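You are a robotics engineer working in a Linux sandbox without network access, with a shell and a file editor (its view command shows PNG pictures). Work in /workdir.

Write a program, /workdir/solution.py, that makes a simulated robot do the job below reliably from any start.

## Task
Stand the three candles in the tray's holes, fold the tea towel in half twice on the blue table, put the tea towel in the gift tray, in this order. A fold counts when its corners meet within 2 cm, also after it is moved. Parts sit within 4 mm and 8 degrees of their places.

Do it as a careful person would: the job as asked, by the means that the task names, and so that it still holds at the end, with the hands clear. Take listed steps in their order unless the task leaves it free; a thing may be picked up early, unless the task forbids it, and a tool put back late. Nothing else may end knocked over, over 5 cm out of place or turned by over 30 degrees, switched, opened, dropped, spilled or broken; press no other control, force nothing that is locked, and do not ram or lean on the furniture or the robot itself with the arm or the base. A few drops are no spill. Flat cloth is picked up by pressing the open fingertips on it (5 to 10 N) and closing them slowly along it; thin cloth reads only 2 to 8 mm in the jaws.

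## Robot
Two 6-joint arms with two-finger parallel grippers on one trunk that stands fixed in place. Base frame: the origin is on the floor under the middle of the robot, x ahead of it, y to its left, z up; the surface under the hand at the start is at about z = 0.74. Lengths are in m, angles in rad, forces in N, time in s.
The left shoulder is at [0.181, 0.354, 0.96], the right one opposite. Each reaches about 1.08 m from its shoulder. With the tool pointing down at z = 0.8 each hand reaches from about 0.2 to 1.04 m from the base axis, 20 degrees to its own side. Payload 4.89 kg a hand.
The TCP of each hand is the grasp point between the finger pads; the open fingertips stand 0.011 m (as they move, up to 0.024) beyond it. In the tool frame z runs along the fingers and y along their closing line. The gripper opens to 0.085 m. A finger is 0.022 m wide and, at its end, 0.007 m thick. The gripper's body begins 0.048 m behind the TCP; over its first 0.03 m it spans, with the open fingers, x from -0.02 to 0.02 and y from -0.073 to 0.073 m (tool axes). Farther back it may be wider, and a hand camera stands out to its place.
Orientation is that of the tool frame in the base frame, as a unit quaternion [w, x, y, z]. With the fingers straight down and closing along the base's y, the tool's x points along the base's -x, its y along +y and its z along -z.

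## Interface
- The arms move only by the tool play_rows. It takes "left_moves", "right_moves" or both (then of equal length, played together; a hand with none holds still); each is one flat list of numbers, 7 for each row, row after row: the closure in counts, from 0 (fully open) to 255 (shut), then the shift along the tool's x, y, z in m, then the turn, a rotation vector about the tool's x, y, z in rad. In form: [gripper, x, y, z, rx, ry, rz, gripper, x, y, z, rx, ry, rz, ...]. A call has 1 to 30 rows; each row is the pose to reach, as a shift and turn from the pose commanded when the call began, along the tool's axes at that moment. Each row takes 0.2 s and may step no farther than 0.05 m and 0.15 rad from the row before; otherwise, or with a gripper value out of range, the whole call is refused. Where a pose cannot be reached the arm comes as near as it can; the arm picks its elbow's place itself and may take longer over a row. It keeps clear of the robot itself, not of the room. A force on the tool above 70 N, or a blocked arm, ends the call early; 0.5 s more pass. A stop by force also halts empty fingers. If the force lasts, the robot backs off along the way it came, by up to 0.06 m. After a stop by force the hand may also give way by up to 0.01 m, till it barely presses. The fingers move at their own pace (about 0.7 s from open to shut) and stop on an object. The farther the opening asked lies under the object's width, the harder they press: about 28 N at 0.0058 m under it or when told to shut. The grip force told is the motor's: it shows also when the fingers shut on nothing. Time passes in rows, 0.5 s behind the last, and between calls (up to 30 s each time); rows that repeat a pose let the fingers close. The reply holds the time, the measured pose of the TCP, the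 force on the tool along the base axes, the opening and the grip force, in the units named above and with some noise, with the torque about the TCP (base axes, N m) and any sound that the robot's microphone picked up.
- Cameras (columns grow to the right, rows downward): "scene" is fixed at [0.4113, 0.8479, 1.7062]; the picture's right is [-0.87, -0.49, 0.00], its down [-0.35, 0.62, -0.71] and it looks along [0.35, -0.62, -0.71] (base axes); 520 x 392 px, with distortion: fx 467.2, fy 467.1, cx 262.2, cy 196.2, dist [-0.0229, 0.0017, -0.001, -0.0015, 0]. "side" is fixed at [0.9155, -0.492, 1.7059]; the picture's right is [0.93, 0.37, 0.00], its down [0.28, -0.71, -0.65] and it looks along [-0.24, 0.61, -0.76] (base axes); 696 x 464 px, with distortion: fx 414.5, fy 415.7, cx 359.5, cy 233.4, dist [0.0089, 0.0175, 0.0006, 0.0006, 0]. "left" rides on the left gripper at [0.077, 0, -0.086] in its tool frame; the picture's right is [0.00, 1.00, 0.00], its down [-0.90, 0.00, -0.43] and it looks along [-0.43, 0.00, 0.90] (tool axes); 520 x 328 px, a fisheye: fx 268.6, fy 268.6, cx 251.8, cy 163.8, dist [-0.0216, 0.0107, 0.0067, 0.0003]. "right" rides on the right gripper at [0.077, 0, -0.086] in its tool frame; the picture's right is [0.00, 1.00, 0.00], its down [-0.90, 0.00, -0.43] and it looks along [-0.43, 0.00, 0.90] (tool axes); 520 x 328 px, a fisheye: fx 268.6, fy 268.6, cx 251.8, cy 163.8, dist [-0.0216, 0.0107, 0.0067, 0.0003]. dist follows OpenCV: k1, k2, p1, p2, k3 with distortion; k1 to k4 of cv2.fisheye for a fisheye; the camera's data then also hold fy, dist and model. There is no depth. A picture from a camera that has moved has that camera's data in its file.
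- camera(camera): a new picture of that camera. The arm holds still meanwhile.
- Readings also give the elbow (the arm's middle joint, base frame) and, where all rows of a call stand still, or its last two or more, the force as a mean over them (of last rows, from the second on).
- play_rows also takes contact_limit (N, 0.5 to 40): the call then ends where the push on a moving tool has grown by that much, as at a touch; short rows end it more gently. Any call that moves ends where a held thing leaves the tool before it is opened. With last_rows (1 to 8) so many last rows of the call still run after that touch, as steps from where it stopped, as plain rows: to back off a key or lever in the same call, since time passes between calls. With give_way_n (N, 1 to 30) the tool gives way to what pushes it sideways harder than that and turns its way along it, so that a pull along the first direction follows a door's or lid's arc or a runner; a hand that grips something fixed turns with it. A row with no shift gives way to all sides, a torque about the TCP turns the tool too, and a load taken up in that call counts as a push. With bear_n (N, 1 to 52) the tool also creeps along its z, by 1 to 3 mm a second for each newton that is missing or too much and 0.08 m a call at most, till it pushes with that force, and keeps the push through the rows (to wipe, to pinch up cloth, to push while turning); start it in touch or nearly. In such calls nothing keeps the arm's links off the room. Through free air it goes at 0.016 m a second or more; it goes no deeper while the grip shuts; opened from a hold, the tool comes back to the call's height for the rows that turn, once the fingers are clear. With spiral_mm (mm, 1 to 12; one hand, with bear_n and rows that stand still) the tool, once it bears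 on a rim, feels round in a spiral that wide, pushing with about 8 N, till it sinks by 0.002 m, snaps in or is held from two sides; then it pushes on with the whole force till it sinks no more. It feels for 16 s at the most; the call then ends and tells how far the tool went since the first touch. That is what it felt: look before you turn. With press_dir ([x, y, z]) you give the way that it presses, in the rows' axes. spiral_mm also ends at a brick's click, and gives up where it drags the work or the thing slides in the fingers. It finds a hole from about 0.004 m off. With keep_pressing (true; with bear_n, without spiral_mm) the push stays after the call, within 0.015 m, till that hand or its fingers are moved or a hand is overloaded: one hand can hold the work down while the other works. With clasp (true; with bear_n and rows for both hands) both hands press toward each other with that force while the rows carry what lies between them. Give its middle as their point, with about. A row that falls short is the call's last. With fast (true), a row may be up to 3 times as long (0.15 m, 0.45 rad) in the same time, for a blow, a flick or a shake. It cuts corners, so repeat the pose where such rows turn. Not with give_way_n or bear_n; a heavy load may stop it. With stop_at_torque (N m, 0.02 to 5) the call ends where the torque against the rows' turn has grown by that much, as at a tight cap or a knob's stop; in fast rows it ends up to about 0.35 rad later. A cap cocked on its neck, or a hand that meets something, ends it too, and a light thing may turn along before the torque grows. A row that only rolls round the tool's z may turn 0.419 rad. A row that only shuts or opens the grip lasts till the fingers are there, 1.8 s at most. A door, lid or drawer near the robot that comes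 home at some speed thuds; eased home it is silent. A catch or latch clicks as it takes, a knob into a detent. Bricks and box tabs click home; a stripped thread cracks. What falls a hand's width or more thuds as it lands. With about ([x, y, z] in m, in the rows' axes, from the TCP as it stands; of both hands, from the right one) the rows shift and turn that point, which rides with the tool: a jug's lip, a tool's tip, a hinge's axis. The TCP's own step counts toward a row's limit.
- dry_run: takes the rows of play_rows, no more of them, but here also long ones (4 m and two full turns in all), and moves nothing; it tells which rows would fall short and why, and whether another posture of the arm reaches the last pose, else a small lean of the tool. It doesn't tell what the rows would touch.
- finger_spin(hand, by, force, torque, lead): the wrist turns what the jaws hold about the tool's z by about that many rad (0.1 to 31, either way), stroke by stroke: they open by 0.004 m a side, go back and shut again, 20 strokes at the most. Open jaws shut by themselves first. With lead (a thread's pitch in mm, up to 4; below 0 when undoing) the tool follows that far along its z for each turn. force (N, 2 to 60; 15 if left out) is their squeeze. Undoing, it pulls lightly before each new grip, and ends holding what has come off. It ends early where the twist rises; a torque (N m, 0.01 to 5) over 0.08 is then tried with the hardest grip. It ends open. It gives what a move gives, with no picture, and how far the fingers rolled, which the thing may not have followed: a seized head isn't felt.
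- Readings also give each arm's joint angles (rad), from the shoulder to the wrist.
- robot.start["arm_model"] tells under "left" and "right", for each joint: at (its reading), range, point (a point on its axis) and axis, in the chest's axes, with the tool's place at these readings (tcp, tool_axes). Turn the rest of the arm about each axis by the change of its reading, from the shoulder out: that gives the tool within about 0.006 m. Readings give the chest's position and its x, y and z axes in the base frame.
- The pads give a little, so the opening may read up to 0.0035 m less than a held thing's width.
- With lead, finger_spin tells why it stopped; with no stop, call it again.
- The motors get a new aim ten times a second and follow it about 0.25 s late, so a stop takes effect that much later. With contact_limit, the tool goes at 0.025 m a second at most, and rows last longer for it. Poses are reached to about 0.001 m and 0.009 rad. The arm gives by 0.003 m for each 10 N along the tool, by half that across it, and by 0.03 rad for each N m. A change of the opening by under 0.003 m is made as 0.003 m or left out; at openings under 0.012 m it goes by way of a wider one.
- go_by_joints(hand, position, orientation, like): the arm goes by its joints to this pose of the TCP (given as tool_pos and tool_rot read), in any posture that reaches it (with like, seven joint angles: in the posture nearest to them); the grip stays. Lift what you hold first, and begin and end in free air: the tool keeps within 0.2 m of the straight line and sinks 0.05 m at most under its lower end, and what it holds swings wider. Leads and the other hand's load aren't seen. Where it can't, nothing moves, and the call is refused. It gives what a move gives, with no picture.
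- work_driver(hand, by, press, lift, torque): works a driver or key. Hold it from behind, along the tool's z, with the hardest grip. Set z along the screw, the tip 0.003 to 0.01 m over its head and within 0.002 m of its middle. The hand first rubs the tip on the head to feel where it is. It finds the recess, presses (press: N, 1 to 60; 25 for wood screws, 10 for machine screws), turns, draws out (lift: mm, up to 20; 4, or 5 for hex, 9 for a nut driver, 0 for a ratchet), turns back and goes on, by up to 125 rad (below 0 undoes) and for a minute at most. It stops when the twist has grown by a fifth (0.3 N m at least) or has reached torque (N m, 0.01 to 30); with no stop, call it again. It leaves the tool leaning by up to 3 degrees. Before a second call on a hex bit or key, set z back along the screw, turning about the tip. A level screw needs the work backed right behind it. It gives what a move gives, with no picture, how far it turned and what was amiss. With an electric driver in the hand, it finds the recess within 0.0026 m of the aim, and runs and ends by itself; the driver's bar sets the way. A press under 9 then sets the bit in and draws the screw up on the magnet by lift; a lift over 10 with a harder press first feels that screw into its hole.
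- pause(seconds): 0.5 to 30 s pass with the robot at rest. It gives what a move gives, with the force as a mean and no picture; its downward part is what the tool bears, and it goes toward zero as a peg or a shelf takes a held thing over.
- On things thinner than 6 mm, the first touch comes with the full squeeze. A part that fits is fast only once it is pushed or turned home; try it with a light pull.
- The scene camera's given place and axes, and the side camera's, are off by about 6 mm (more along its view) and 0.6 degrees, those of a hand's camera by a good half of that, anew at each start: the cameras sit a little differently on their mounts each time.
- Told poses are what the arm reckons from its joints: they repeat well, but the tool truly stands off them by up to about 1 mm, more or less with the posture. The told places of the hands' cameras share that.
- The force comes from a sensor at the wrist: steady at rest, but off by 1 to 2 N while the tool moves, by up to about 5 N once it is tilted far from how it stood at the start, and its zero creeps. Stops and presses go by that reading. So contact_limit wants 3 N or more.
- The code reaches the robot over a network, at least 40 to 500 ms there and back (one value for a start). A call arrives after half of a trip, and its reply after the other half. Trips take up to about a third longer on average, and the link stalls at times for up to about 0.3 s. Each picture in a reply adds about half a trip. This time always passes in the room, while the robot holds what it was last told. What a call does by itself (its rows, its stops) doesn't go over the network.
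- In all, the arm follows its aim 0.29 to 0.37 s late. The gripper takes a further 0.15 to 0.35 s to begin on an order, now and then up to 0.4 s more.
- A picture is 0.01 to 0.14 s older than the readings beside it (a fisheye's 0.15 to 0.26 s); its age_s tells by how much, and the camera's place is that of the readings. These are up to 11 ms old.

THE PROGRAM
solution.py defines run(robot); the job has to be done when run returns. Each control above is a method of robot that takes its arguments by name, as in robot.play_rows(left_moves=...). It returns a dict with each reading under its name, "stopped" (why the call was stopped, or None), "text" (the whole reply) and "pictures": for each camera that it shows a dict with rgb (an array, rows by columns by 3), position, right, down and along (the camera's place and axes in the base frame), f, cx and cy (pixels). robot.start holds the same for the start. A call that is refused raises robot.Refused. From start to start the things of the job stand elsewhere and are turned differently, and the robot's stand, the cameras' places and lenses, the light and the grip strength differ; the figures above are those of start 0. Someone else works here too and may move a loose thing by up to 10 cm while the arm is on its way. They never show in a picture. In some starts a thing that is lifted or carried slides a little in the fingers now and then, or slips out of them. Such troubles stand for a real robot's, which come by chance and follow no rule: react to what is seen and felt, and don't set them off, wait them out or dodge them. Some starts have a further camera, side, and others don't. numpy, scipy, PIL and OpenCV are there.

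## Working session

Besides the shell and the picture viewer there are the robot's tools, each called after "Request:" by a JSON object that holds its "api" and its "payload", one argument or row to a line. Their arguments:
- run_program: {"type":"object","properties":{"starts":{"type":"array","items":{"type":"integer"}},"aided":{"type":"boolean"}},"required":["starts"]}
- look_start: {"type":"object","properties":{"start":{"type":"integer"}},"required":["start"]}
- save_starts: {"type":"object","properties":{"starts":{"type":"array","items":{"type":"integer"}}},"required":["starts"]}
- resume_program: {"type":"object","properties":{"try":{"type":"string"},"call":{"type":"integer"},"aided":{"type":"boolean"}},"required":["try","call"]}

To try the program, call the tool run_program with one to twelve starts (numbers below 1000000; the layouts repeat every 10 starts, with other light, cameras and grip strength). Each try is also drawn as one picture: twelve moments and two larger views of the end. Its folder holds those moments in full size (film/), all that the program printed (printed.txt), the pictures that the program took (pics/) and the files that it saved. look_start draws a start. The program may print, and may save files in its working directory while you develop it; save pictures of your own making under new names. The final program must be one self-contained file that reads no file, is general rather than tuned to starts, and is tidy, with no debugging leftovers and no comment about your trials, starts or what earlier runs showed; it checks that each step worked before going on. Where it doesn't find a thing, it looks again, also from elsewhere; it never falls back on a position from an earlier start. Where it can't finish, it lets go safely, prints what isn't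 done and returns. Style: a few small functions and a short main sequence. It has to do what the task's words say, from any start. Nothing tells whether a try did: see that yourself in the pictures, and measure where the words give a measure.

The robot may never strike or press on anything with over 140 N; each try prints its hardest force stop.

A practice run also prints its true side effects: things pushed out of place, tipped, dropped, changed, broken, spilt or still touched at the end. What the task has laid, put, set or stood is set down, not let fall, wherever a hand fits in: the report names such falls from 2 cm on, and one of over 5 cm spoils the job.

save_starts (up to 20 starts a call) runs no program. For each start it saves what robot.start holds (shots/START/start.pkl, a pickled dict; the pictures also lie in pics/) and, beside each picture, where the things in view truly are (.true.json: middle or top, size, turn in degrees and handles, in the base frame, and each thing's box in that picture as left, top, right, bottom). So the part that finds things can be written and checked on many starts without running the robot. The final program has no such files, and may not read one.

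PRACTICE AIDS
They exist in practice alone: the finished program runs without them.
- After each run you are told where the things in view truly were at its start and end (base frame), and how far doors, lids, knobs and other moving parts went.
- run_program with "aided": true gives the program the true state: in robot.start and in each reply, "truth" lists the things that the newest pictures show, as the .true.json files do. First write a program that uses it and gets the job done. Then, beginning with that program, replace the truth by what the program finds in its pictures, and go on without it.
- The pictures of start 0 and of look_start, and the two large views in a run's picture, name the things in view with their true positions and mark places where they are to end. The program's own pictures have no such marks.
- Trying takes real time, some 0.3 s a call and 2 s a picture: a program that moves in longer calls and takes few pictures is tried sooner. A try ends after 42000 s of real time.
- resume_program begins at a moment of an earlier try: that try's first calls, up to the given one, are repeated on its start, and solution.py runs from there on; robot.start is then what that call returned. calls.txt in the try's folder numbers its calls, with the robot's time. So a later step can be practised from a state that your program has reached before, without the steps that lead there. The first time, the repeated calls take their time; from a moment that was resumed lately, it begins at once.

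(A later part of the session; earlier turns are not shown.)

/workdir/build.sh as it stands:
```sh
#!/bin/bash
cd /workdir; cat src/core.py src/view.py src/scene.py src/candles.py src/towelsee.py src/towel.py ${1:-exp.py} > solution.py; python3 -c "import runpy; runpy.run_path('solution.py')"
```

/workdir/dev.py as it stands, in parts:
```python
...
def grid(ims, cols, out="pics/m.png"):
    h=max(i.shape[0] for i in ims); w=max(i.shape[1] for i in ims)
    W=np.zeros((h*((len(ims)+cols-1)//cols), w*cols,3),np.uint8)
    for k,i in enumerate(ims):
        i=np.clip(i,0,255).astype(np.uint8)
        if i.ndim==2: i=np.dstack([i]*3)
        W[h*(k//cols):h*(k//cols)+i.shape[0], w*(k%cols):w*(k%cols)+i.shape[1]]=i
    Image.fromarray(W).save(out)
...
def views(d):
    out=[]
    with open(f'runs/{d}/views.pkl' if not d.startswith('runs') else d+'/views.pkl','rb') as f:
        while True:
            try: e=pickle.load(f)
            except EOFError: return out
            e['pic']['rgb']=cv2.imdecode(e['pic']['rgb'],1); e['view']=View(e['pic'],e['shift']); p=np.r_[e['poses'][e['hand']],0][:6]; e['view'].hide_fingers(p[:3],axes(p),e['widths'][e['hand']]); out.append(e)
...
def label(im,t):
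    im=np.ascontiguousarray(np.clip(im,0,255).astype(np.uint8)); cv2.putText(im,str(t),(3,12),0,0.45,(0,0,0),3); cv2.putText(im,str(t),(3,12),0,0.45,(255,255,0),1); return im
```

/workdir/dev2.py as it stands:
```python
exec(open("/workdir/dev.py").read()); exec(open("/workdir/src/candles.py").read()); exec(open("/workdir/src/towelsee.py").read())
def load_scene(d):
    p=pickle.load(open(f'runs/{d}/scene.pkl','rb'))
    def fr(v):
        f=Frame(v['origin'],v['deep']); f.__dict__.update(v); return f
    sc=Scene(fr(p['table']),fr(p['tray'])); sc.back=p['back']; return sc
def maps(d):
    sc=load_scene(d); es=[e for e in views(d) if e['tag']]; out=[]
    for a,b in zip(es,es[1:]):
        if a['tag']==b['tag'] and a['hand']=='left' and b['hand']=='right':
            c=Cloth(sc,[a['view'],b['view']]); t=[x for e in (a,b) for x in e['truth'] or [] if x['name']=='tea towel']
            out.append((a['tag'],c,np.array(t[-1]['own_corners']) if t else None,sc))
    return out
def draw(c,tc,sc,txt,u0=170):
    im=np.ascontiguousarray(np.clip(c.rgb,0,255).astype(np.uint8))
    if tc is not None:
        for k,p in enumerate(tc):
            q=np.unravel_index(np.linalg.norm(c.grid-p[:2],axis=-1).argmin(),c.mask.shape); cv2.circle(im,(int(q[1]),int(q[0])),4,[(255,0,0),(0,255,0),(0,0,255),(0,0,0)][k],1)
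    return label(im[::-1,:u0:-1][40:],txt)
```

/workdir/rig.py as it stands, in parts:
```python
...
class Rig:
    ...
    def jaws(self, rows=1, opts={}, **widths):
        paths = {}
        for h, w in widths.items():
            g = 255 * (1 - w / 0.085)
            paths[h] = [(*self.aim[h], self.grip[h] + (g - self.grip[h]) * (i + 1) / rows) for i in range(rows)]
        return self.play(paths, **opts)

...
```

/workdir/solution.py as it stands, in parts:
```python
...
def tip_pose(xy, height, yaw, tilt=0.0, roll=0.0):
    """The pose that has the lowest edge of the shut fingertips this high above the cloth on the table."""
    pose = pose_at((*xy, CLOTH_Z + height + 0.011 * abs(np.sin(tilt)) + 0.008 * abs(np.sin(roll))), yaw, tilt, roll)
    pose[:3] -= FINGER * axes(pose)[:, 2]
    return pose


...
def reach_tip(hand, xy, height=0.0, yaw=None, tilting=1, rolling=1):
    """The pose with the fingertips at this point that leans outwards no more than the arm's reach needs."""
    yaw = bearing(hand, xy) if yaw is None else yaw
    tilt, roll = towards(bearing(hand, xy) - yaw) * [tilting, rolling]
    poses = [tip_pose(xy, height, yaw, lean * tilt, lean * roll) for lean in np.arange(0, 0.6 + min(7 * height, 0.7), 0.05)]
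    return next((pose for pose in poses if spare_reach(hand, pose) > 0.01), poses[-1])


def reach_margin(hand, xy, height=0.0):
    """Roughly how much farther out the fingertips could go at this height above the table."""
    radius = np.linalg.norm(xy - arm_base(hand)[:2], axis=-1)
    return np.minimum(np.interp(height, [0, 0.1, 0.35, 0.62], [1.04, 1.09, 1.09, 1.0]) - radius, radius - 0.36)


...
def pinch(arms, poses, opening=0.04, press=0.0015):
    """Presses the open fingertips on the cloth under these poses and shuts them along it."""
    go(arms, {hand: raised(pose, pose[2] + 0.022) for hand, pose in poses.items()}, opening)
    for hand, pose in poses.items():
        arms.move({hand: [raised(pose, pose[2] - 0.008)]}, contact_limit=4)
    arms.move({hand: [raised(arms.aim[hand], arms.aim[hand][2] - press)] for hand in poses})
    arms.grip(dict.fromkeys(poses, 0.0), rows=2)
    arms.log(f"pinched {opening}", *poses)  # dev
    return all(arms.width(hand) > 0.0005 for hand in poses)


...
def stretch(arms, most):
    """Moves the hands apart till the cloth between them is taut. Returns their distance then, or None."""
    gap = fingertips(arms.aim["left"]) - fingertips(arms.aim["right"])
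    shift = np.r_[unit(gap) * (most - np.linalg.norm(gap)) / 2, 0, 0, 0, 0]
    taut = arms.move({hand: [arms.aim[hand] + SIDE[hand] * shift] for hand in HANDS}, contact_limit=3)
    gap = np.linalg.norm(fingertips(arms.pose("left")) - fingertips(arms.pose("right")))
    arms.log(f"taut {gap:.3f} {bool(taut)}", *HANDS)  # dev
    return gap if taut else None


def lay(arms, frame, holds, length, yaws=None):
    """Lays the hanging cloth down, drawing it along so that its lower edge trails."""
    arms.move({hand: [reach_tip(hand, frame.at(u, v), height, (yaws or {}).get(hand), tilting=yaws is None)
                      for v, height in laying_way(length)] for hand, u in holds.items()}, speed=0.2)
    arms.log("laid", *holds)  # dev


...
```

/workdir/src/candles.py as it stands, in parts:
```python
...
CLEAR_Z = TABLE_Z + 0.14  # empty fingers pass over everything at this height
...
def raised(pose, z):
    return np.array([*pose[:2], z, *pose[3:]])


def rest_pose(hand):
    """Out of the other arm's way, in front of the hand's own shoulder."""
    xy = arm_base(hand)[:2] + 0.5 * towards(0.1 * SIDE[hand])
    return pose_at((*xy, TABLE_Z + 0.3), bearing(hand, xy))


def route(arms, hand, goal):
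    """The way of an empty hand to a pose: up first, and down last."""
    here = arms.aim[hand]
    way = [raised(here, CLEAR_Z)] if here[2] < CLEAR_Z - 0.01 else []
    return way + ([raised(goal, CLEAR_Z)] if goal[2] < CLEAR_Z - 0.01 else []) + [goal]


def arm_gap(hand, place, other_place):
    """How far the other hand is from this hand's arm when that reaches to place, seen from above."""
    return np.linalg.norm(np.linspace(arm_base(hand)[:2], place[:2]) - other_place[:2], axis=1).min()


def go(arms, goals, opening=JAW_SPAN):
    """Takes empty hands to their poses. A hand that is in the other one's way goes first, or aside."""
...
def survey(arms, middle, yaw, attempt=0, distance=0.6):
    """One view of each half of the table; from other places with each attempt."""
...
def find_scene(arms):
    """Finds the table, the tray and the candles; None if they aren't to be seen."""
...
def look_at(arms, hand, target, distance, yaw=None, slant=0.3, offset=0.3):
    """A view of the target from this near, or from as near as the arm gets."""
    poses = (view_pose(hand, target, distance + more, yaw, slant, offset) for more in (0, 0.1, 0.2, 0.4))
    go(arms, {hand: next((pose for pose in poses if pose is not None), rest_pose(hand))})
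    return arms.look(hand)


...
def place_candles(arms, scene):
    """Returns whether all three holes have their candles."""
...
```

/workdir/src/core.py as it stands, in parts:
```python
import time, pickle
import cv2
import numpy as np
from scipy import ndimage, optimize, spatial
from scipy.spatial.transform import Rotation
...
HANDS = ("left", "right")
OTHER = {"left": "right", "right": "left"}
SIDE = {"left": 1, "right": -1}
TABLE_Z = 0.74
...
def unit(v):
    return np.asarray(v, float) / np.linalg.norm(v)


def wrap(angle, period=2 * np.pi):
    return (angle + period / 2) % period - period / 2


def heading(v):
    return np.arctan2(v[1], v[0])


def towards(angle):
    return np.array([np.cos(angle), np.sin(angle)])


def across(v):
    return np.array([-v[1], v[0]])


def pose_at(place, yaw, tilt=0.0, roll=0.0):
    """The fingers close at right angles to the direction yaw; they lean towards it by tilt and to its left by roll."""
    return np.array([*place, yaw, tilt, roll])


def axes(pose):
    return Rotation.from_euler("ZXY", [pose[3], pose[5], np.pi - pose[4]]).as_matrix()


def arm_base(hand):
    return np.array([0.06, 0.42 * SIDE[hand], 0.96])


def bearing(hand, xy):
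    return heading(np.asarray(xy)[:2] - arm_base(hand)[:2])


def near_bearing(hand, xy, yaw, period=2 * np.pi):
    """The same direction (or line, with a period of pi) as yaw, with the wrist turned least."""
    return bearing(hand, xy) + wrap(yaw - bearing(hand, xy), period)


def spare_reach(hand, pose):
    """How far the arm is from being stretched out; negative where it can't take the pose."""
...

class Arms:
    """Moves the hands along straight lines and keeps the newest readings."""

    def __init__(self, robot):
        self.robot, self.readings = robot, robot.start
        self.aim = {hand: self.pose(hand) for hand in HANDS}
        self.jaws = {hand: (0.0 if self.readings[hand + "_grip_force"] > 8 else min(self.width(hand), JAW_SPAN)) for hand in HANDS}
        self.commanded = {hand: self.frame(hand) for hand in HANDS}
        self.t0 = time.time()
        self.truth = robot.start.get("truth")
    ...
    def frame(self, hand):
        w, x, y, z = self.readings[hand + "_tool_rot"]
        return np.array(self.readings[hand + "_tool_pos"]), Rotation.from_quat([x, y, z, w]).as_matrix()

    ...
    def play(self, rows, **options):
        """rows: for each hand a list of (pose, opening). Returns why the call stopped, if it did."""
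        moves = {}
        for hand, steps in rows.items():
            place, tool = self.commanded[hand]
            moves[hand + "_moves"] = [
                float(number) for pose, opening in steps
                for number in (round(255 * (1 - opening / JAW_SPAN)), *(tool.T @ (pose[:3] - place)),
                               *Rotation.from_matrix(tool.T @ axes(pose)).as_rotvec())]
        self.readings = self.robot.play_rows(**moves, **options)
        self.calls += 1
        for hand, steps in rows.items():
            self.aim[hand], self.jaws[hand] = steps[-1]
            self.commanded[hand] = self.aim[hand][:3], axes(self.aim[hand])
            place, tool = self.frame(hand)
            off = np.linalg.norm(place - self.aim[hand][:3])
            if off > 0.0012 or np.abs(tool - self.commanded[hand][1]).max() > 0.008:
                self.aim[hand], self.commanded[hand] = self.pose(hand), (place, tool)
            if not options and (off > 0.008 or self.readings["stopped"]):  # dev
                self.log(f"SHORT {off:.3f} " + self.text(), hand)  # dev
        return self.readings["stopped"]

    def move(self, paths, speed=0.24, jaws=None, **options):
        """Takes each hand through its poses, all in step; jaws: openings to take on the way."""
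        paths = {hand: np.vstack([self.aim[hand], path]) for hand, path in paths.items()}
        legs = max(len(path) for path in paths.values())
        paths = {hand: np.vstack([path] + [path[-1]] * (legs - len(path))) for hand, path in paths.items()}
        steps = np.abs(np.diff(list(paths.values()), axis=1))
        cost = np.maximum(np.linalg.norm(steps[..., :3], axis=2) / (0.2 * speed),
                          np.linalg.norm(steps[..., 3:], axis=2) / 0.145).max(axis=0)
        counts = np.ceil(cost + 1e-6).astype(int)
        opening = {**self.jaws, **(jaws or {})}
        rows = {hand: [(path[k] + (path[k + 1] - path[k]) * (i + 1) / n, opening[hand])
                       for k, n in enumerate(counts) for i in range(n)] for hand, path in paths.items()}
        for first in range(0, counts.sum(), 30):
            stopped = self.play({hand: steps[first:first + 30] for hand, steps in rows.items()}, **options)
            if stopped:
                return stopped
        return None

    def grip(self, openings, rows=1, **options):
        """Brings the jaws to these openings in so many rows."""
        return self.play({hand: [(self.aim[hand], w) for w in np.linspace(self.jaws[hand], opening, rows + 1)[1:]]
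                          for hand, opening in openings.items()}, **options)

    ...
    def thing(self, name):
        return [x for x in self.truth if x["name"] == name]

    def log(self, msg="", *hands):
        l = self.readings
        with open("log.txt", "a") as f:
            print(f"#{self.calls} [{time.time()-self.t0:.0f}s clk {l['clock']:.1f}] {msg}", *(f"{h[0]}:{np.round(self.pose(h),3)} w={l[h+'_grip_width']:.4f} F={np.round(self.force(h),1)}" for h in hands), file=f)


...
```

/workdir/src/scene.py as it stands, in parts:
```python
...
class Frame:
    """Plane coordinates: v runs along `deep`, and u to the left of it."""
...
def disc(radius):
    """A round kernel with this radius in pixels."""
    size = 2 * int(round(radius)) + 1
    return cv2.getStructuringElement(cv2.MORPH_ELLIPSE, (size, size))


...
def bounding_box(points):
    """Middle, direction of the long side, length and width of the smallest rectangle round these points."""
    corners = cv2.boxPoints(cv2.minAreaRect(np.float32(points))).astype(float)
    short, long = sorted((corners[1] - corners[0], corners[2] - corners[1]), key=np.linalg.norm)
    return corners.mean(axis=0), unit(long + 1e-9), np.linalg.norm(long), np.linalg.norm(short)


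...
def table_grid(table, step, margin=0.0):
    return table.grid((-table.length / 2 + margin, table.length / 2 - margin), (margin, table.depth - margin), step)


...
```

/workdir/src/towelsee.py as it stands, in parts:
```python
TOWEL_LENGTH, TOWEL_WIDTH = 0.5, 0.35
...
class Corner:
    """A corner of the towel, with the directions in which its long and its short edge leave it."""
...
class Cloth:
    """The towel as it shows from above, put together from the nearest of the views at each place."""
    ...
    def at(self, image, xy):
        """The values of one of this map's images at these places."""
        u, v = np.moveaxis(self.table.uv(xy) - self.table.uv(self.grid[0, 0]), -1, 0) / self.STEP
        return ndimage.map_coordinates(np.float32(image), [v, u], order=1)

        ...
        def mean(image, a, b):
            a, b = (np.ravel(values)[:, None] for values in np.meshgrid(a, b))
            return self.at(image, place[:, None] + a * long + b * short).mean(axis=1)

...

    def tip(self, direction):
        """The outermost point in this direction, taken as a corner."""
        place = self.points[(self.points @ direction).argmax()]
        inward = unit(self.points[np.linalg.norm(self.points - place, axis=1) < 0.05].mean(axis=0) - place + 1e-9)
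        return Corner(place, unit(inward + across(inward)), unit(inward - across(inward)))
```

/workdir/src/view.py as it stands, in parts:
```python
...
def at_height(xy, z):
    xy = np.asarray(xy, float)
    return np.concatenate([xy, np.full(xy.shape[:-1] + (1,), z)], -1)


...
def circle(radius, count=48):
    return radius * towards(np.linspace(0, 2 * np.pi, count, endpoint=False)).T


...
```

View /workdir/pics/m.png

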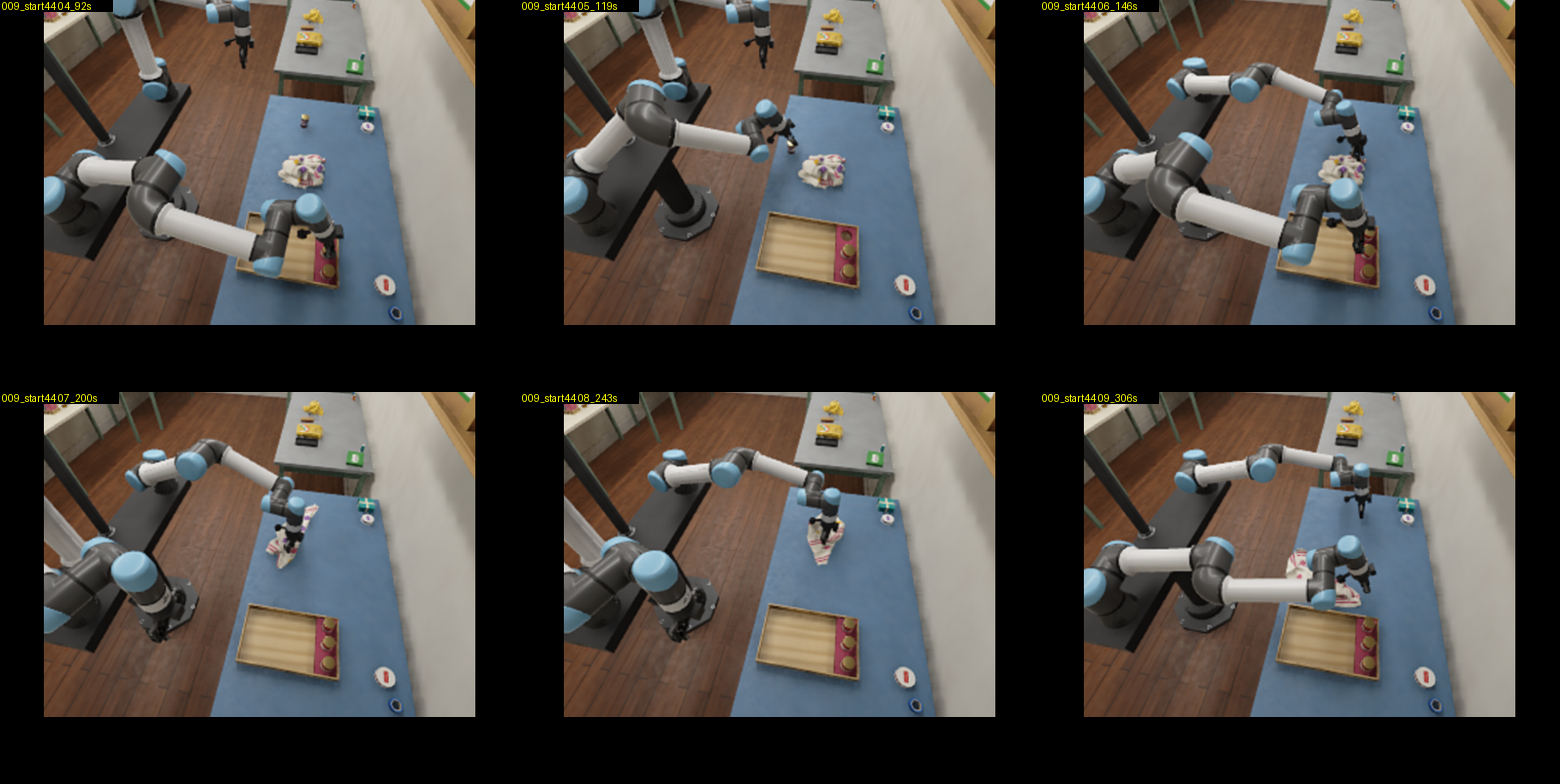

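```bash
cd /workdir
python3 - <<'E'
import re
p='src/core.py'; s=open(p).read()
s=s.replace('''class Arms:
''','''def within_reach(hand, pose):
    """This pose, drawn in towards the shoulder as far as the arm's reach needs."""
    inwards = np.r_[-towards(bearing(hand, pose)), 0, 0, 0, 0]
    nearer = (pose + shift * inwards for shift in np.arange(0, 0.3, 0.004))
    return next((near for near in nearer if spare_reach(hand, near) > 0.008), pose)


class Arms:
''')
old=s[s.index('    def move(self'):s.index('    def grip(self')]
new='''    def move(self, paths, speed=0.24, jaws=None, cloth=False, **options):
        """Takes each hand through its poses, all in step; jaws: openings to take on the way.
        With cloth, it goes on where the robot stops for a lost load: one layer reads like none."""
        paths = {hand: np.vstack([self.aim[hand], path]) for hand, path in paths.items()}
        legs = max(len(path) for path in paths.values())
        paths = {hand: np.vstack([path] + [path[-1]] * (legs - len(path))) for hand, path in paths.items()}
        steps = np.abs(np.diff(list(paths.values()), axis=1))
        cost = np.maximum(np.linalg.norm(steps[..., :3], axis=2) / (0.2 * speed),
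                          np.linalg.norm(steps[..., 3:], axis=2) / 0.145).max(axis=0)
        counts = np.ceil(cost + 1e-6).astype(int)
        opening = {**self.jaws, **(jaws or {})}
        rows = {hand: [(path[k] + (path[k + 1] - path[k]) * (i + 1) / n, opening[hand])
                       for k, n in enumerate(counts) for i in range(n)] for hand, path in paths.items()}
        for first in range(0, counts.sum(), 30):
            stopped = self.play({hand: steps[first:first + 30] for hand, steps in rows.items()}, **options)
            if stopped and cloth and "left the tool" in stopped:
                done = first + int(re.search(r"row (\\d+)", self.readings["text"])[1])
                rest = {hand: [pose for pose, _ in steps[min(done, len(steps) - 1):]] for hand, steps in rows.items()}
                return self.move(rest, speed, jaws, cloth, **options)
            if stopped:
                return stopped
        return None

'''
s=s.replace(old,new).replace("import time, pickle\n","import time, pickle\nimport re\n\n")
s=s.replace('''            self.aim[hand], self.jaws[hand] = steps[-1]
''','''            self.aim[hand], self.jaws[hand] = steps[-1]
''')
open(p,'w').write(s)
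p='src/candles.py'; s=open(p).read()
s=s.replace('''    way = [raised(here, CLEAR_Z)] if here[2] < CLEAR_Z - 0.01 else []
    return way + ([raised(goal, CLEAR_Z)] if goal[2] < CLEAR_Z - 0.01 else []) + [goal]''','''    return [within_reach(hand, raised(pose, CLEAR_Z)) for pose in (here, goal) if pose[2] < CLEAR_Z - 0.01] + [goal]''')
open(p,'w').write(s)
p='src/towelsee.py'; s=open(p).read()
s=s[:s.index('    def tip(self')]+'''    def tips(self):
        """The places where the outline juts out, taken as corners: the sharper and more striped, the likelier."""
        kernel = np.float32(disc(0.04 / self.STEP))
        cover = self.at(cv2.filter2D(np.float32(self.mask), -1, kernel / kernel.sum()), self.rim)
        stripes = self.grid[self.mask & (cv2.morphologyEx(np.float32(self.red), cv2.MORPH_TOPHAT, disc(3)) > 0.4)]
        tips = []
        for share, place in sorted(zip(cover, self.rim), key=lambda entry: entry[0]):
            if share < 0.44 and all(np.linalg.norm(place - tip.place) > 0.05 for tip in tips):
                inward = unit(self.points[np.linalg.norm(self.points - place, axis=1) < 0.05].mean(axis=0) - place + 1e-9)
                striped = min(np.sum(np.linalg.norm(stripes - place, axis=1) < 0.05) / 40, 1)
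                tips.append(Corner(place, unit(inward + across(inward)), unit(inward - across(inward)),
                                   0.35 * min((0.5 - share) / 0.25, 1) + 0.25 * striped))
        return tips

    def handles(self):
        """The corners, and the tips that may be corners."""
        corners = self.corners()
        return corners + [tip for tip in self.tips() if all(np.linalg.norm(tip.place - corner.place) > 0.03 for corner in corners)]
'''
open(p,'w').write(s)
E
cat > src/towel.py <<'E'


FINGER = 0.0245  # the shut fingertips beyond the grasp point
CLOTH_Z = TABLE_Z + 0.001
DIAGONAL = np.hypot(TOWEL_LENGTH, TOWEL_WIDTH)
RUN_UP = 0.1  # how much farther than its length the cloth is drawn while it is laid
V = dict(opening=0.04, inset=0.03, fast=False, shake=False, sweep=0.035)  # dev


def tip_pose(xy, height, yaw, tilt=0.0, roll=0.0):
    """The pose that has the lowest edge of the shut fingertips this high above the cloth on the table."""
    pose = pose_at((*xy, CLOTH_Z + height + 0.011 * abs(np.sin(tilt)) + 0.008 * abs(np.sin(roll))), yaw, tilt, roll)
    pose[:3] -= FINGER * axes(pose)[:, 2]
    return pose


def fingertips(pose):
    return (pose[:3] + FINGER * axes(pose)[:, 2])[:2]


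def reach_tip(hand, xy, height=0.0, yaw=None, tilting=1, rolling=1):
    """The pose with the fingertips at this point that leans outwards no more than the arm's reach needs."""
    yaw = bearing(hand, xy) if yaw is None else yaw
    tilt, roll = towards(bearing(hand, xy) - yaw) * [tilting, rolling]
    poses = [tip_pose(xy, height, yaw, lean * tilt, lean * roll) for lean in np.arange(0, 0.6 + min(7 * height, 0.7), 0.05)]
    return next((pose for pose in poses if spare_reach(hand, pose) > 0.01), within_reach(hand, poses[-1]))


def reach_margin(hand, xy, height=0.0):
    """Roughly how much farther out the fingertips could go at this height above the table."""
    radius = np.linalg.norm(xy - arm_base(hand)[:2], axis=-1)
    return np.minimum(np.interp(height, [0, 0.1, 0.35, 0.62], [1.04, 1.09, 1.09, 1.0]) - radius, radius - 0.36)


def free_margin(scene, xy):
    """How far these points are from the tray and from the things at the back."""
    u, v = np.moveaxis(scene.tray.uv(xy), -1, 0)
    tray = np.maximum(np.abs(u) - 0.118, np.abs(v + 0.144) - 0.19) - 0.04
    return np.minimum(tray, scene.fixtures.query(xy)[0] - 0.03)


def edge_margin(scene, xy):
    u, v = np.moveaxis(scene.table.uv(xy), -1, 0)
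    return np.minimum(scene.table.length / 2 - np.abs(u), np.minimum(v, scene.table.depth - v)) - 0.012


class Lane(Frame):
    """Where hanging cloth is laid down: it will cover v from -length to 0. holds: the u of each hand."""

    def __init__(self, scene, origin, deep, length, holds, score=0.0):
        super().__init__(origin, deep)
        self.length, self.holds, self.score = length, holds, score
        start = self.at(np.array(list(holds.values())), np.full(len(holds), -length - RUN_UP))
        self.over_edge = np.all(scene.table.uv(start)[:, 1] < -0.025)

    def way(self):
        """Place (v) and height of the fingertips. The lower edge is swept back by the table's edge or by its top."""
        start, length = -self.length - RUN_UP, self.length
        sweep = (start, 0.5 * length) if self.over_edge else (0.03 - length, length - 0.035)
        return [(start, length + 0.025), sweep, (-0.06, 0.03), (0, 0.002)]

    def pose(self, hand, v, height, yaw):
        return reach_tip(hand, self.at(self.holds[hand], v), height, yaw)


def find_lane(scene, length, width, holds, then=(), yaw=None, ahead=None):
    """The best lane for cloth of this size. then: (hand, u, v) that is to be well within reach afterwards;
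    yaw: the direction that needs no turning of the cloth; ahead: the direction that it is to have, roughly."""
    middles, turns = table_grid(scene.table, 0.02).reshape(-1, 2), scene.table.yaw + np.radians(np.arange(0, 360, 7.5))
    origin, deep = np.repeat(middles, len(turns), axis=0), np.tile(towards(turns).T, (len(middles), 1))
    left, sides = deep[:, ::-1] * [-1, 1], np.linspace(-width / 2, width / 2, 4)
    laid = np.array([origin + u * left + v * deep for u in sides for v in np.linspace(-length, 0.02, 5)])
    hung = np.array([origin + u * left - (length + RUN_UP) * deep for u in sides])
    room = np.min([*free_margin(scene, laid), *edge_margin(scene, laid), *(free_margin(scene, hung) + 0.03)], axis=0)
    over_edge = scene.table.uv(hung)[..., 1].max(axis=0) < -0.025
    off_table = edge_margin(scene, hung).min(axis=0) < 0
    bonus = 0.3 * over_edge - 0.1 * off_table if len(holds) == 2 else -0.3 * off_table
    scores = []
    for sign in (1, -1):
        stops = [(hand, u, v, height, 0) for hand, u in holds.items() for v, height in ((-length - RUN_UP, length), (0, 0))]
        reach = np.min([reach_margin(hand, origin + sign * u * left + v * deep, height) - more
                        for hand, u, v, height, more in stops + [(*stop, 0, 0.08) for stop in then]], axis=0)
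        crossed = np.maximum(0.7 - sign * left[:, 1], 0) if len(holds) == 2 else 0
        crossed = crossed if ahead is None else np.maximum(0.6 - deep @ ahead, 0)
        turned = 0 if yaw is None else np.abs(left @ towards(yaw))
        scores.append(2 * np.minimum(room, 0.04) + np.minimum(reach, 0.1) + 10 * np.minimum(np.minimum(room, reach), 0)
                      + bonus - crossed - 0.03 * turned)
        scene.dev = getattr(scene, "dev", [])[-1:] + [(room, reach)]  # dev
    mirrored, best = np.unravel_index(np.argmax(scores), np.shape(scores))
    lane = Lane(scene, origin[best], deep[best], length, {hand: -u if mirrored else u for hand, u in holds.items()}, np.max(scores))
    lane.info = f"{scene.table.uv(origin[best])} {np.degrees(wrap(heading(deep[best]) - scene.table.yaw)):.0f} room {room[best]:.3f} reach {scene.dev[mirrored][1][best]:.3f} edge {lane.over_edge}"  # dev
    return lane


def pinch(arms, poses, opening=0.04, press=0.0015):
    """Presses the open fingertips on the cloth under these poses and shuts them along it."""
    go(arms, {hand: raised(pose, pose[2] + 0.025) for hand, pose in poses.items()}, opening)
    for hand, pose in poses.items():
        arms.move({hand: [raised(pose, pose[2] - 0.008)]}, contact_limit=4)
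    arms.move({hand: [raised(arms.aim[hand], arms.aim[hand][2] - press)] for hand in poses})
    arms.grip(dict.fromkeys(poses, 0.0), rows=2)
    arms.log(f"pinched {opening}", *poses)  # dev


def corner_grip(hand, corner):
    """The pose that pinches this corner along its middle line, the cloth on the side of the other hand."""
    xy = corner.place + V["inset"] * corner.inward
    turn = np.clip(wrap(heading(corner.inward) + SIDE[hand] * np.pi / 2 - bearing(hand, xy)), -2.6, 2.6)
    for share in (1, 0.75, 0.5, 0.25, 0):
        askew = wrap(turn, np.pi) * (1 - share)
        pose = reach_tip(hand, xy, 0, bearing(hand, xy) + np.clip(turn - askew, -2.6, 2.6), rolling=0)
        if np.linalg.norm(fingertips(pose) - xy) < 0.001:
            return pose
    return reach_tip(hand, xy)


def lift(arms, places, height, yaws):
    """Raises the held cloth till it hangs, and takes each hand over its place."""
    ways = {}
    for hand, there in places.items():
        start = arms.aim[hand]
        here = fingertips(start)
        ways[hand] = [within_reach(hand, raised(start, start[2] + 0.03))] + [
            reach_tip(hand, here + share * (there - here), rise * height, start[3] + share * (yaws[hand] - start[3]))
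            for share, rise in ((0.1, 0.5), (0.4, 1), (0.7, 1), (1, 1))]
    arms.move(ways, cloth=True)
    arms.log("lifted", *places)  # dev


def hand_gap(arms):
    return fingertips(arms.pose("left")) - fingertips(arms.pose("right"))


def stretch(arms, most):
    """Moves the hands apart till the cloth between them is taut. Returns their distance then, or None."""
    shift = np.r_[unit(hand_gap(arms)) * (most - np.linalg.norm(hand_gap(arms))) / 2, 0, 0, 0, 0]
    taut = arms.move({hand: [within_reach(hand, arms.aim[hand] + SIDE[hand] * shift)] for hand in HANDS}, cloth=True, contact_limit=3)
    arms.log(f"taut {np.linalg.norm(hand_gap(arms)):.3f} {bool(taut)}", *HANDS)  # dev
    return np.linalg.norm(hand_gap(arms)) if taut else None


def shake(arms, hands, direction):
    """Shakes the hanging cloth so that its folds fall out."""
    swing = np.r_[0.05 * direction, 0.03, 0, 0, 0]
    arms.move({hand: [within_reach(hand, arms.aim[hand] + k * swing) for k in (1, -1, 1, -1, 1, -1, 0, 0, 0, 0)]
               for hand in hands}, speed=0.7, cloth=True, fast=True)


def lay(arms, lane, yaws):
    """Lays the hanging cloth down, drawing it along so that its lower edge trails."""
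    ways = {hand: [lane.pose(hand, v, height, yaws[hand]) for v, height in lane.way()] for hand in lane.holds}
    if V["fast"]:
        arms.move({hand: way[:1 + lane.over_edge] for hand, way in ways.items()}, speed=0.2, cloth=True)
        arms.move({hand: way[1 + lane.over_edge:-1] for hand, way in ways.items()}, speed=0.6, cloth=True, fast=True)
        ways = {hand: way[-1:] for hand, way in ways.items()}
    arms.move(ways, speed=0.2, cloth=True)
    arms.log("laid", *ways)  # dev


def release(arms, outwards, opening=0.04):
    """Opens the fingers and draws each hand off outwards, which strokes the pinched fold flat."""
    arms.grip(dict.fromkeys(outwards, opening))
    arms.move({hand: [within_reach(hand, arms.aim[hand] + np.r_[V["sweep"] * way, rise, 0, 0, 0]) for rise in (0.002, 0.06)]
               for hand, way in outwards.items()}, speed=0.12)


def see_towel(arms, scene, attempt=0):
    """The cloth as both hands see it from above the free part of the table."""
    middle = scene.table.at(0.15, 0.2)
    return Cloth(scene, survey(arms, middle, (scene.table.yaw + heading(middle)) / 2, attempt, 0.56))


def pinchable(scene, hand, corner):
    xy = corner.place + 0.03 * corner.inward
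    return reach_margin(hand, xy) > 0 and edge_margin(scene, xy) > 0.01 and free_margin(scene, xy) > -0.02


def best_pair(scene, handles, last):
    """The two handles likeliest to be the ends of a long edge, one for each hand; or None. last: those held before."""
    def merit(pair):
        length = np.linalg.norm(pair[0].place - pair[1].place)
        again = sum(any(np.linalg.norm(corner.place - place) < 0.07 for place in last) for corner in pair)
        return (pair[0].likeness + pair[1].likeness + 0.7 * np.exp(-((length - TOWEL_LENGTH) / 0.06) ** 2)
                + 2 * min(length, 0.45) - 0.15 * again ** 3)

    pairs = [(left, right) for left in handles if pinchable(scene, "left", left)
             for right in handles if pinchable(scene, "right", right)
             if min(arm_gap("left", left.place, right.place), arm_gap("right", right.place, left.place)) > 0.28
             and left.place[1] > right.place[1] - 0.05]
    return max(pairs, key=merit, default=None)
E
cat > exp.py <<'E'


def report(arms, tag, frame=None):
    t = arms.thing("tea towel")
    c = np.array(t[0]["own_corners"])
    if frame is not None:
        c[:, :2] = frame.uv(c); c[:, 2] -= CLOTH_Z
    arms.log(f"== {tag}: {np.round(c * 1000).astype(int).tolist()} open {t[0]['lies_open']} top {t[0]['top_z']}")
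    return np.array(t[0]["own_corners"]), t[0]["lies_open"]


def see(arms, scene, tag, frame=None):
    arms.tag = tag
    cloth = see_towel(arms, scene)
    if not arms.thing("tea towel"):
        side_look(arms, "x")
    cloth.true, cloth.open = report(arms, tag, frame)
    arms.tag = ""
    return cloth


def side_look(arms, tag, frame=None):
    arms.truth = arms.robot.camera(camera="scene").get("truth") or arms.truth
    arms.calls += 1
    if arms.thing("tea towel"):
        report(arms, tag, frame)


def trail(arms, scene, hand):
    """Lays the cloth that hangs from one hand out in a line. Returns where its held end is."""
    lane = find_lane(scene, DIAGONAL - 0.04, 0.16, {hand: 0}, [(OTHER[hand], 0, -0.55)], ahead=np.array([0, SIDE[hand]]))
    arms.log(f"trail {hand} {lane.info}")
    yaws = {hand: near_bearing(hand, lane.origin, lane.yaw - SIDE[hand] * np.pi / 2)}
    go(arms, {OTHER[hand]: rest_pose(OTHER[hand])})
    lift(arms, {hand: lane.at(0, -lane.length - RUN_UP)}, lane.length + 0.025, yaws)
    side_look(arms, "hung", lane)
    if V["shake"]:
        shake(arms, [hand], lane.deep)
        side_look(arms, "shaken", lane)
    lay(arms, lane, yaws)
    release(arms, {hand: lane.deep})
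    return lane, [lane.origin]


def spread_lane(scene, gap):
    length = 0.3 if gap > 0.5 else 0.33 if gap > 0.37 else 0.47
    return find_lane(scene, length, gap + 0.05, {hand: SIDE[hand] * (gap - 0.008) / 2 for hand in HANDS},
                     [(hand, SIDE[hand] * min(gap, 0.45) / 2, -length) for hand in HANDS])


def side_yaws(lane):
    return dict.fromkeys(HANDS, heading(-across(lane.left * np.sign(lane.holds["left"]))))


def spread(arms, scene):
    lane = spread_lane(scene, 0.45)
    gap = np.linalg.norm(hand_gap(arms)) - 0.015
    lift(arms, {hand: lane.at(np.sign(u) * gap / 2, -0.22) for hand, u in lane.holds.items()}, 0.38, side_yaws(lane))
    gap = stretch(arms, DIAGONAL)
    if gap is None:
        hand = max(HANDS, key=arms.width)
        arms.grip({OTHER[hand]: 0.04})
        return trail(arms, scene, hand)
    lane = spread_lane(scene, gap)
    arms.log(f"spread {lane.info}")
    yaws = side_yaws(lane)
    arms.move({hand: [lane.pose(hand, -lane.length + 0.05, lane.length + 0.07, yaws[hand])] for hand in HANDS}, cloth=True)
    side_look(arms, "hung", lane)
    if V["shake"]:
        shake(arms, HANDS, lane.deep)
        side_look(arms, "shaken", lane)
    lay(arms, lane, yaws)
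    release(arms, {hand: unit(lane.deep + np.sign(u) * lane.left) for hand, u in lane.holds.items()})
    return lane, [lane.at(u, 0) for u in lane.holds.values()]


def unfold(arms, scene, rng):
    last, lane = [], None
    for n in range(8):
        cloth = see(arms, scene, f"s{n}", lane)
        handles = cloth.handles()
        arms.log("neat " + str([round(float(max([k.likeness for k in handles if np.linalg.norm(k.place - c[:2]) < 0.015], default=0)), 2) for c in cloth.true]) + f" area {cloth.area / 0.175:.2f}")
        if cloth.open > 0.9 or n == 7 or n > 4 and cloth.open > 0.8:
            return lane, cloth
        opening, inset = [(0.04, 0.03), (0.04, 0.03), (0.04, 0.018), (0.06, 0.04)][rng.integers(4)]
        V.update(opening=opening, inset=inset, fast=bool(rng.integers(2)), shake=bool(rng.integers(2)), sweep=(0.035, 0.035, 0.0)[rng.integers(3)])
        pair = best_pair(scene, handles, last)
        if pair is None:
            hand = max(HANDS, key=lambda h: find_lane(scene, DIAGONAL - 0.04, 0.16, {h: 0}, [(OTHER[h], 0, -0.55)], ahead=np.array([0, SIDE[h]])).score)
            hand, corner = max(((h, k) for h in HANDS for k in handles if pinchable(scene, h, k)), key=lambda e: e[1].likeness + (e[0] == hand))
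            chosen = {hand: corner}
        else:
            chosen = dict(zip(HANDS, pair))
        arms.log(f"variant {V}")
        arms.log("chosen " + " ".join(f"{h[0]}{np.linalg.norm(cloth.true[:, :2] - k.place, axis=1).argmin()}:{k.likeness:.2f}/{1000 * np.linalg.norm(cloth.true[:, :2] - k.place, axis=1).min():.0f}" for h, k in chosen.items()))
        pinch(arms, {h: corner_grip(h, k) for h, k in chosen.items()}, V["opening"])
        lane, last = trail(arms, scene, hand) if pair is None else spread(arms, scene)


def crease_yaw(hand, xy, crease):
    return near_bearing(hand, xy, heading(crease), np.pi)


def turned(yaw, crease):
    return yaw + wrap(heading(crease) - yaw, np.pi)


def folds(arms, scene, lane, cloth, rng):
    V.update(fast=False, sweep=0.02, open2=(0.045, 0.07)[rng.integers(2)], press2=0.002)
    arms.log(f"variant {V}")
    mid, along, length, width = bounding_box(cloth.points)
    along = along * np.sign(along[1]); deep = across(along)
    arms.log(f"box {length:.3f} {width:.3f}")
    corners = cloth.corners(0.8)
    if corners:
        side = np.sign((corners[0].place - mid) @ deep)
        mid = mid + side * (width - TOWEL_WIDTH) / 2 * deep
    poses = {}
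    for h in HANDS:
        line = cloth.points[np.abs((cloth.points - mid) @ deep) < 0.02]
        xy = mid + SIDE[h] * along * (np.max(SIDE[h] * (line - mid) @ along) - 0.016)
        poses[h] = reach_tip(h, xy, 0, crease_yaw(h, xy, along), rolling=0)
    pinch(arms, poses, 0.05)
    L = TOWEL_WIDTH / 2 - 0.02
    gap = np.linalg.norm(hand_gap(arms))
    lane = find_lane(scene, L, 0.5, {"left": gap / 2 - 0.003, "right": 0.003 - gap / 2}, [("right", 0, -0.06), ("left", 0.235, 0), ("right", -0.235, 0)], heading(deep))
    arms.log(f"fold1 {lane.info}")
    yaws = {h: turned(poses[h][3], lane.left) for h in HANDS}
    lift(arms, {h: lane.at(u, -L + 0.03) for h, u in lane.holds.items()}, L + 0.06, yaws)
    gap = stretch(arms, 0.5) or gap
    lane.holds = {h: np.sign(u) * (gap - 0.005) / 2 for h, u in lane.holds.items()}
    side_look(arms, "hung1", lane)
    if rng.integers(2):
        shake(arms, HANDS, lane.deep)
        side_look(arms, "shaken1", lane)
    lay(arms, lane, yaws)
    release(arms, dict.fromkeys(HANDS, lane.deep), 0.02)
    cloth = see(arms, scene, "fold1", lane)
    # second fold: up by the middle of the strip
    mid, along, length, width = bounding_box(cloth.points)
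    arms.log(f"box {length:.3f} {width:.3f}")
    hand = "right" if reach_margin("right", mid) > 0.1 else "left"
    pose = reach_tip(hand, mid, 0, crease_yaw(hand, mid, across(along)), rolling=0)
    pinch(arms, {hand: pose}, V["open2"], V["press2"])
    L = TOWEL_LENGTH / 2 - V["open2"] / 2 + 0.012
    lane = find_lane(scene, L, 0.22, {hand: 0}, [("right", 0, 0)], heading(along))
    arms.log(f"fold2 {lane.info}")
    yaws = {hand: turned(pose[3], lane.left)}
    lift(arms, {hand: lane.at(0, -L - RUN_UP)}, L + 0.04, yaws)
    side_look(arms, "hung2", lane)
    lay(arms, lane, yaws)
    release(arms, {hand: lane.deep}, 0.02)
    cloth = see(arms, scene, "fold2", lane)
    # into the tray by the crease
    uv = lane.uv(cloth.points)
    u = np.median(uv[:, 0]); v = uv[np.abs(uv[:, 0] - u) < 0.015, 1].max()
    xy = lane.at(u, v - 0.02)
    pose = reach_tip("right", xy, 0, crease_yaw("right", xy, lane.left), rolling=0)
    pinch(arms, {"right": pose}, 0.055, V["press2"])
    L = TOWEL_LENGTH / 2 - 0.02
    tray = Frame(scene.tray.at(0, -0.075), scene.tray.deep)
    yaw = turned(pose[3], tray.left)
    if abs(yaw - bearing("right", tray.origin)) > 2.4:
        yaw -= np.pi * np.sign(yaw - bearing("right", tray.origin))
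    way = [(xy, 0.03, pose[3]), (xy, L + 0.08, pose[3]), (tray.at(0, -0.29), L + 0.08, yaw), (tray.at(0, -0.29), L + 0.015, yaw)]
    arms.move({"right": [reach_tip("right", *w) for w in way]}, 0.15, cloth=True)
    side_look(arms, "hung3", tray)
    arms.move({"right": [reach_tip("right", tray.at(0, v), h, yaw) for v, h in ((-0.2, L - 0.05), (-0.04, 0.06), (0, 0.012))]}, 0.12, cloth=True)
    V["sweep"] = 0
    release(arms, {"right": tray.deep}, 0.02)
    arms.tag = "tray"
    look_at(arms, "right", at_height(scene.tray.at(0, -0.17), TABLE_Z), 0.45, scene.tray.yaw, 0.1, 0.2)
    report(arms, "tray", tray)


def run(robot):
    arms = Arms(robot)
    rng = np.random.default_rng(int(abs(robot.start["pictures"]["scene"]["position"][0]) * 1e4))
    scene = find_scene(arms)
    back = scene.clutter[scene.table.uv(scene.clutter)[:, 1] > 0.53]
    done = place_candles(arms, scene)
    arms.log(f"CANDLES {done}")
    scene.fixtures = spatial.KDTree(np.vstack([back, (9, 9)]))
    pickle.dump(dict(table=vars(scene.table), tray=vars(scene.tray), back=back), open("scene.pkl", "wb"))
    lane, cloth = unfold(arms, scene, rng)
    if cloth.open > 0.75:
        folds(arms, scene, lane, cloth, rng)
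E
./build.sh exp.py; cat > t5.py <<'E'
exec(open('dev2.py').read()); exec(open('src/towel.py').read()); exec(open('exp.py').read())
for s in range(40,50):
    sc=load_scene(f'009_start{s}'); sc.fixtures=spatial.KDTree(np.vstack([sc.back,(9,9)]))
    t=time.time()
    print(s, *[spread_lane(sc,g).info for g in (0.55,0.45,0.3)], sep=' | ')
    print('    ', *[(lambda l:f"{l.info} {l.score:.2f}")(find_lane(sc, DIAGONAL - 0.04, 0.16, {h: 0}, [(OTHER[h], 0, -0.55)], ahead=np.array([0, SIDE[h]]))) for h in HANDS], f"{time.time()-t:.1f}", sep=' | ')
E
python3 t5.py
```

```text
40 | [0.1475 0.34  ] 0 room 0.028 reach 0.041 edge True | [0.1075 0.38  ] 0 room 0.038 reach 0.000 edge True | [-0.0525  0.46  ] -8 room -0.041 reach -0.025 edge True
     | [0.5075 0.14  ] 90 room 0.048 reach 0.093 edge False 0.17 | [-0.2725  0.5   ] -53 room -0.039 reach -0.060 edge False -0.74 | 5.8
41 | [-0.1093  0.34  ] -90 room 0.028 reach 0.007 edge False | [0.3107 0.38  ] 75 room 0.041 reach 0.025 edge False | [-0.1093  0.24  ] -90 room 0.046 reach 0.031 edge False
     | [0.5907 0.12  ] 90 room 0.027 reach 0.003 edge False 0.06 | [-0.1293  0.18  ] -83 room 0.014 reach 0.007 edge False 0.04 | 7.7
42 | [0.1725 0.36  ] 0 room 0.048 reach 0.112 edge True | [0.1125 0.38  ] 0 room 0.038 reach 0.096 edge True | [0.0325 0.48  ] 0 room -0.002 reach 0.002 edge True
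     | [0.5125 0.14  ] 90 room 0.048 reach 0.121 edge False 0.18 | [-0.2475  0.52  ] -60 room -0.001 reach -0.010 edge False -0.11 | 5.7
43 | [0.1475 0.34  ] 0 room 0.028 reach 0.100 edge True | [0.1075 0.38  ] 0 room 0.038 reach 0.060 edge True | [-0.0125  0.48  ] 0 room -0.002 reach -0.018 edge True
     | [0.5075 0.14  ] 90 room 0.048 reach 0.156 edge False 0.18 | [-0.2525  0.5   ] -53 room -0.013 reach -0.010 edge False -0.17 | 6.0
44 | [0.155 0.34 ] 0 room 0.028 reach 0.037 edge True | [0.095 0.36 ] 0 room 0.018 reach 0.020 edge True | [0.035 0.44 ] 0 room -0.042 reach -0.061 edge True
     | [0.535 0.28 ] 75 room 0.043 reach 0.094 edge False 0.17 | [-0.125  0.4  ] -53 room -0.023 reach -0.019 edge False -0.59 | 5.7
45 | [0.17 0.36] 0 room 0.048 reach 0.112 edge True | [0.11 0.38] 0 room 0.038 reach 0.096 edge True | [0.03 0.48] 0 room -0.002 reach 0.002 edge True
     | [0.51 0.14] 90 room 0.048 reach 0.121 edge False 0.18 | [-0.25  0.52] -60 room 0.001 reach -0.010 edge False -0.11 | 5.7
46 | [0.1675 0.36  ] 0 room 0.048 reach 0.134 edge True | [0.1075 0.38  ] 0 room 0.038 reach 0.110 edge True | [0.1275 0.48  ] 0 room -0.002 reach -0.003 edge True
     | [0.5275 0.28  ] 75 room 0.043 reach 0.101 edge False 0.18 | [-0.0925  0.42  ] -60 room 0.036 reach 0.022 edge False 0.09 | 5.7
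47 | [0.1475 0.34  ] 0 room 0.028 reach 0.099 edge True | [0.1075 0.38  ] 0 room 0.038 reach 0.058 edge True | [0.0875 0.46  ] 0 room -0.022 reach -0.033 edge True
     | [0.5475 0.28  ] 75 room 0.043 reach 0.110 edge False 0.18 | [-0.1325  0.42  ] -60 room -0.008 reach -0.013 edge False -0.16 | 5.8
48 | [0.15 0.34] 0 room 0.028 reach 0.056 edge True | [0.11 0.38] 0 room 0.038 reach 0.015 edge True | [-0.03  0.46] 0 room -0.023 reach -0.038 edge True
     | [0.51 0.14] 90 room 0.048 reach 0.117 edge False 0.18 | [-0.29  0.48] -60 room -0.038 reach -0.046 edge False -0.58 | 5.4
49 | [0.17 0.36] 0 room 0.048 reach 0.078 edge True | [0.11 0.38] 0 room 0.038 reach 0.063 edge True | [-0.01  0.48] 0 room -0.007 reach -0.014 edge True
     | [0.51 0.14] 90 room 0.048 reach 0.161 edge False 0.18 | [-0.23  0.5 ] -52 room -0.013 reach -0.013 edge False -0.17 | 5.4
```

```bash
cd /workdir; python3 - <<'E'
p='src/towel.py'; s=open(p).read()
s=s.replace('''    """How far these points are from the tray and from the things at the back."""
    u, v = np.moveaxis(scene.tray.uv(xy), -1, 0)
    tray = np.maximum(np.abs(u) - 0.118, np.abs(v + 0.144) - 0.19) - 0.04
    return np.minimum(tray, scene.fixtures.query(xy)[0] - 0.03)''','''    """How far these points are from the tray's side of the table and from the things at the back."""
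    beside = scene.tray.uv(xy)[..., 0] * np.sign(scene.tray.uv(scene.table.origin)[0]) - 0.158
    return np.minimum(beside, scene.fixtures.query(xy)[0] - 0.03)''')
s=s.replace('''        scores.append(2 * np.minimum(room, 0.04) + np.minimum(reach, 0.1) + 10 * np.minimum(np.minimum(room, reach), 0)
                      + bonus - crossed - 0.03 * turned)''','''        scores.append(2 * np.minimum(room, 0.04) + np.minimum(reach, 0.1) + 20 * np.minimum(np.minimum(room, reach), 0)
                      + bonus - crossed - 0.03 * turned)''')
open(p,'w').write(s)
p='exp.py'; s=open(p).read()
s=s.replace('''        hand = max(HANDS, key=arms.width)
        arms.grip({OTHER[hand]: 0.04})
        return trail(arms, scene, hand)
''','''        arms.move({hand: [reach_tip(hand, lane.at(u, -0.15), 0.01, arms.aim[hand][3])] for hand, u in lane.holds.items()}, cloth=True, speed=0.2)
        release(arms, dict.fromkeys(HANDS, lane.deep))
        return lane, []
''')
open(p,'w').write(s)
E
./build.sh exp.py; python3 t5.py | grep -v "^    "; cat > t6.py <<'E'
exec(open('dev2.py').read()); exec(open('src/towel.py').read()); exec(open('exp.py').read())
ims=[]
for s in range(40,50):
    sc=load_scene(f'009_start{s}'); sc.fixtures=spatial.KDTree(np.vstack([sc.back,(9,9)]))
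    for tag in ('heap','flat'):
        es=[e for e in views(f'009_start{s}') if e['tag']==tag][:1]
        c=Cloth(sc,[e['view'] for e in es]); H=c.handles(); pr=best_pair(sc,H,[])
        im=np.ascontiguousarray(np.clip(c.rgb,0,255).astype(np.uint8))
        def px(p):
            q=np.unravel_index(np.linalg.norm(c.grid-p[:2],axis=-1).argmin(),c.mask.shape); return int(q[1]),int(q[0])
        for k in H:
            cv2.line(im,px(k.place),px(k.place+0.03*k.inward),(255,0,0) if pr and k in pr else (0,0,0),1); cv2.circle(im,px(k.place),int(k.likeness*8)+1,(0,255,0),1)
        if pr: [corner_grip(h,k) for h,k in zip(HANDS,pr)]
        ims.append(label(im[::-1,:200:-1][60:],f"{s} {tag} {c.area/.175:.2f}"))
grid(ims,5)
E
python3 t6.py
```

```text
40 | [0.1475 0.34  ] 0 room 0.028 reach 0.041 edge True | [0.1075 0.38  ] 0 room 0.038 reach 0.000 edge True | [-0.0325  0.46  ] -8 room -0.041 reach -0.032 edge True
41 | [-0.1093  0.34  ] -90 room 0.028 reach 0.007 edge False | [-0.1093  0.3   ] -90 room 0.038 reach 0.023 edge False | [-0.1093  0.24  ] -90 room 0.046 reach 0.031 edge False
42 | [0.1725 0.36  ] 0 room 0.048 reach 0.112 edge True | [0.1125 0.38  ] 0 room 0.038 reach 0.096 edge True | [0.0325 0.48  ] 0 room -0.002 reach 0.002 edge True
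43 | [0.1475 0.34  ] 0 room 0.028 reach 0.100 edge True | [0.1075 0.38  ] 0 room 0.038 reach 0.060 edge True | [-0.0125  0.48  ] 0 room -0.002 reach -0.018 edge True
44 | [0.155 0.34 ] 0 room 0.028 reach 0.037 edge True | [0.095 0.36 ] 0 room 0.018 reach 0.020 edge True | [0.035 0.44 ] 0 room -0.042 reach -0.061 edge True
45 | [0.17 0.36] 0 room 0.048 reach 0.112 edge True | [0.11 0.38] 0 room 0.038 reach 0.096 edge True | [0.03 0.48] 0 room -0.002 reach 0.002 edge True
46 | [0.1675 0.36  ] 0 room 0.048 reach 0.134 edge True | [0.1075 0.38  ] 0 room 0.038 reach 0.110 edge True | [0.1275 0.48  ] 0 room -0.002 reach -0.003 edge True
47 | [0.1475 0.34  ] 0 room 0.028 reach 0.099 edge True | [0.1075 0.38  ] 0 room 0.038 reach 0.058 edge True | [0.0875 0.46  ] 0 room -0.022 reach -0.033 edge True
48 | [0.15 0.34] 0 room 0.028 reach 0.056 edge True | [0.11 0.38] 0 room 0.038 reach 0.015 edge True | [-0.03  0.46] 0 room -0.023 reach -0.038 edge True
49 | [0.17 0.36] 0 room 0.048 reach 0.078 edge True | [0.11 0.38] 0 room 0.038 reach 0.063 edge True | [-0.01  0.48] 0 room -0.007 reach -0.014 edge True
numpy/_core/fromnumeric.py:3860: RuntimeWarning: Mean of empty slice.
  return _methods._mean(a, axis=axis, dtype=dtype,
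numpy/_core/_methods.py:144: RuntimeWarning: invalid value encountered in divide
  ret = ret.dtype.type(ret / rcount)
```

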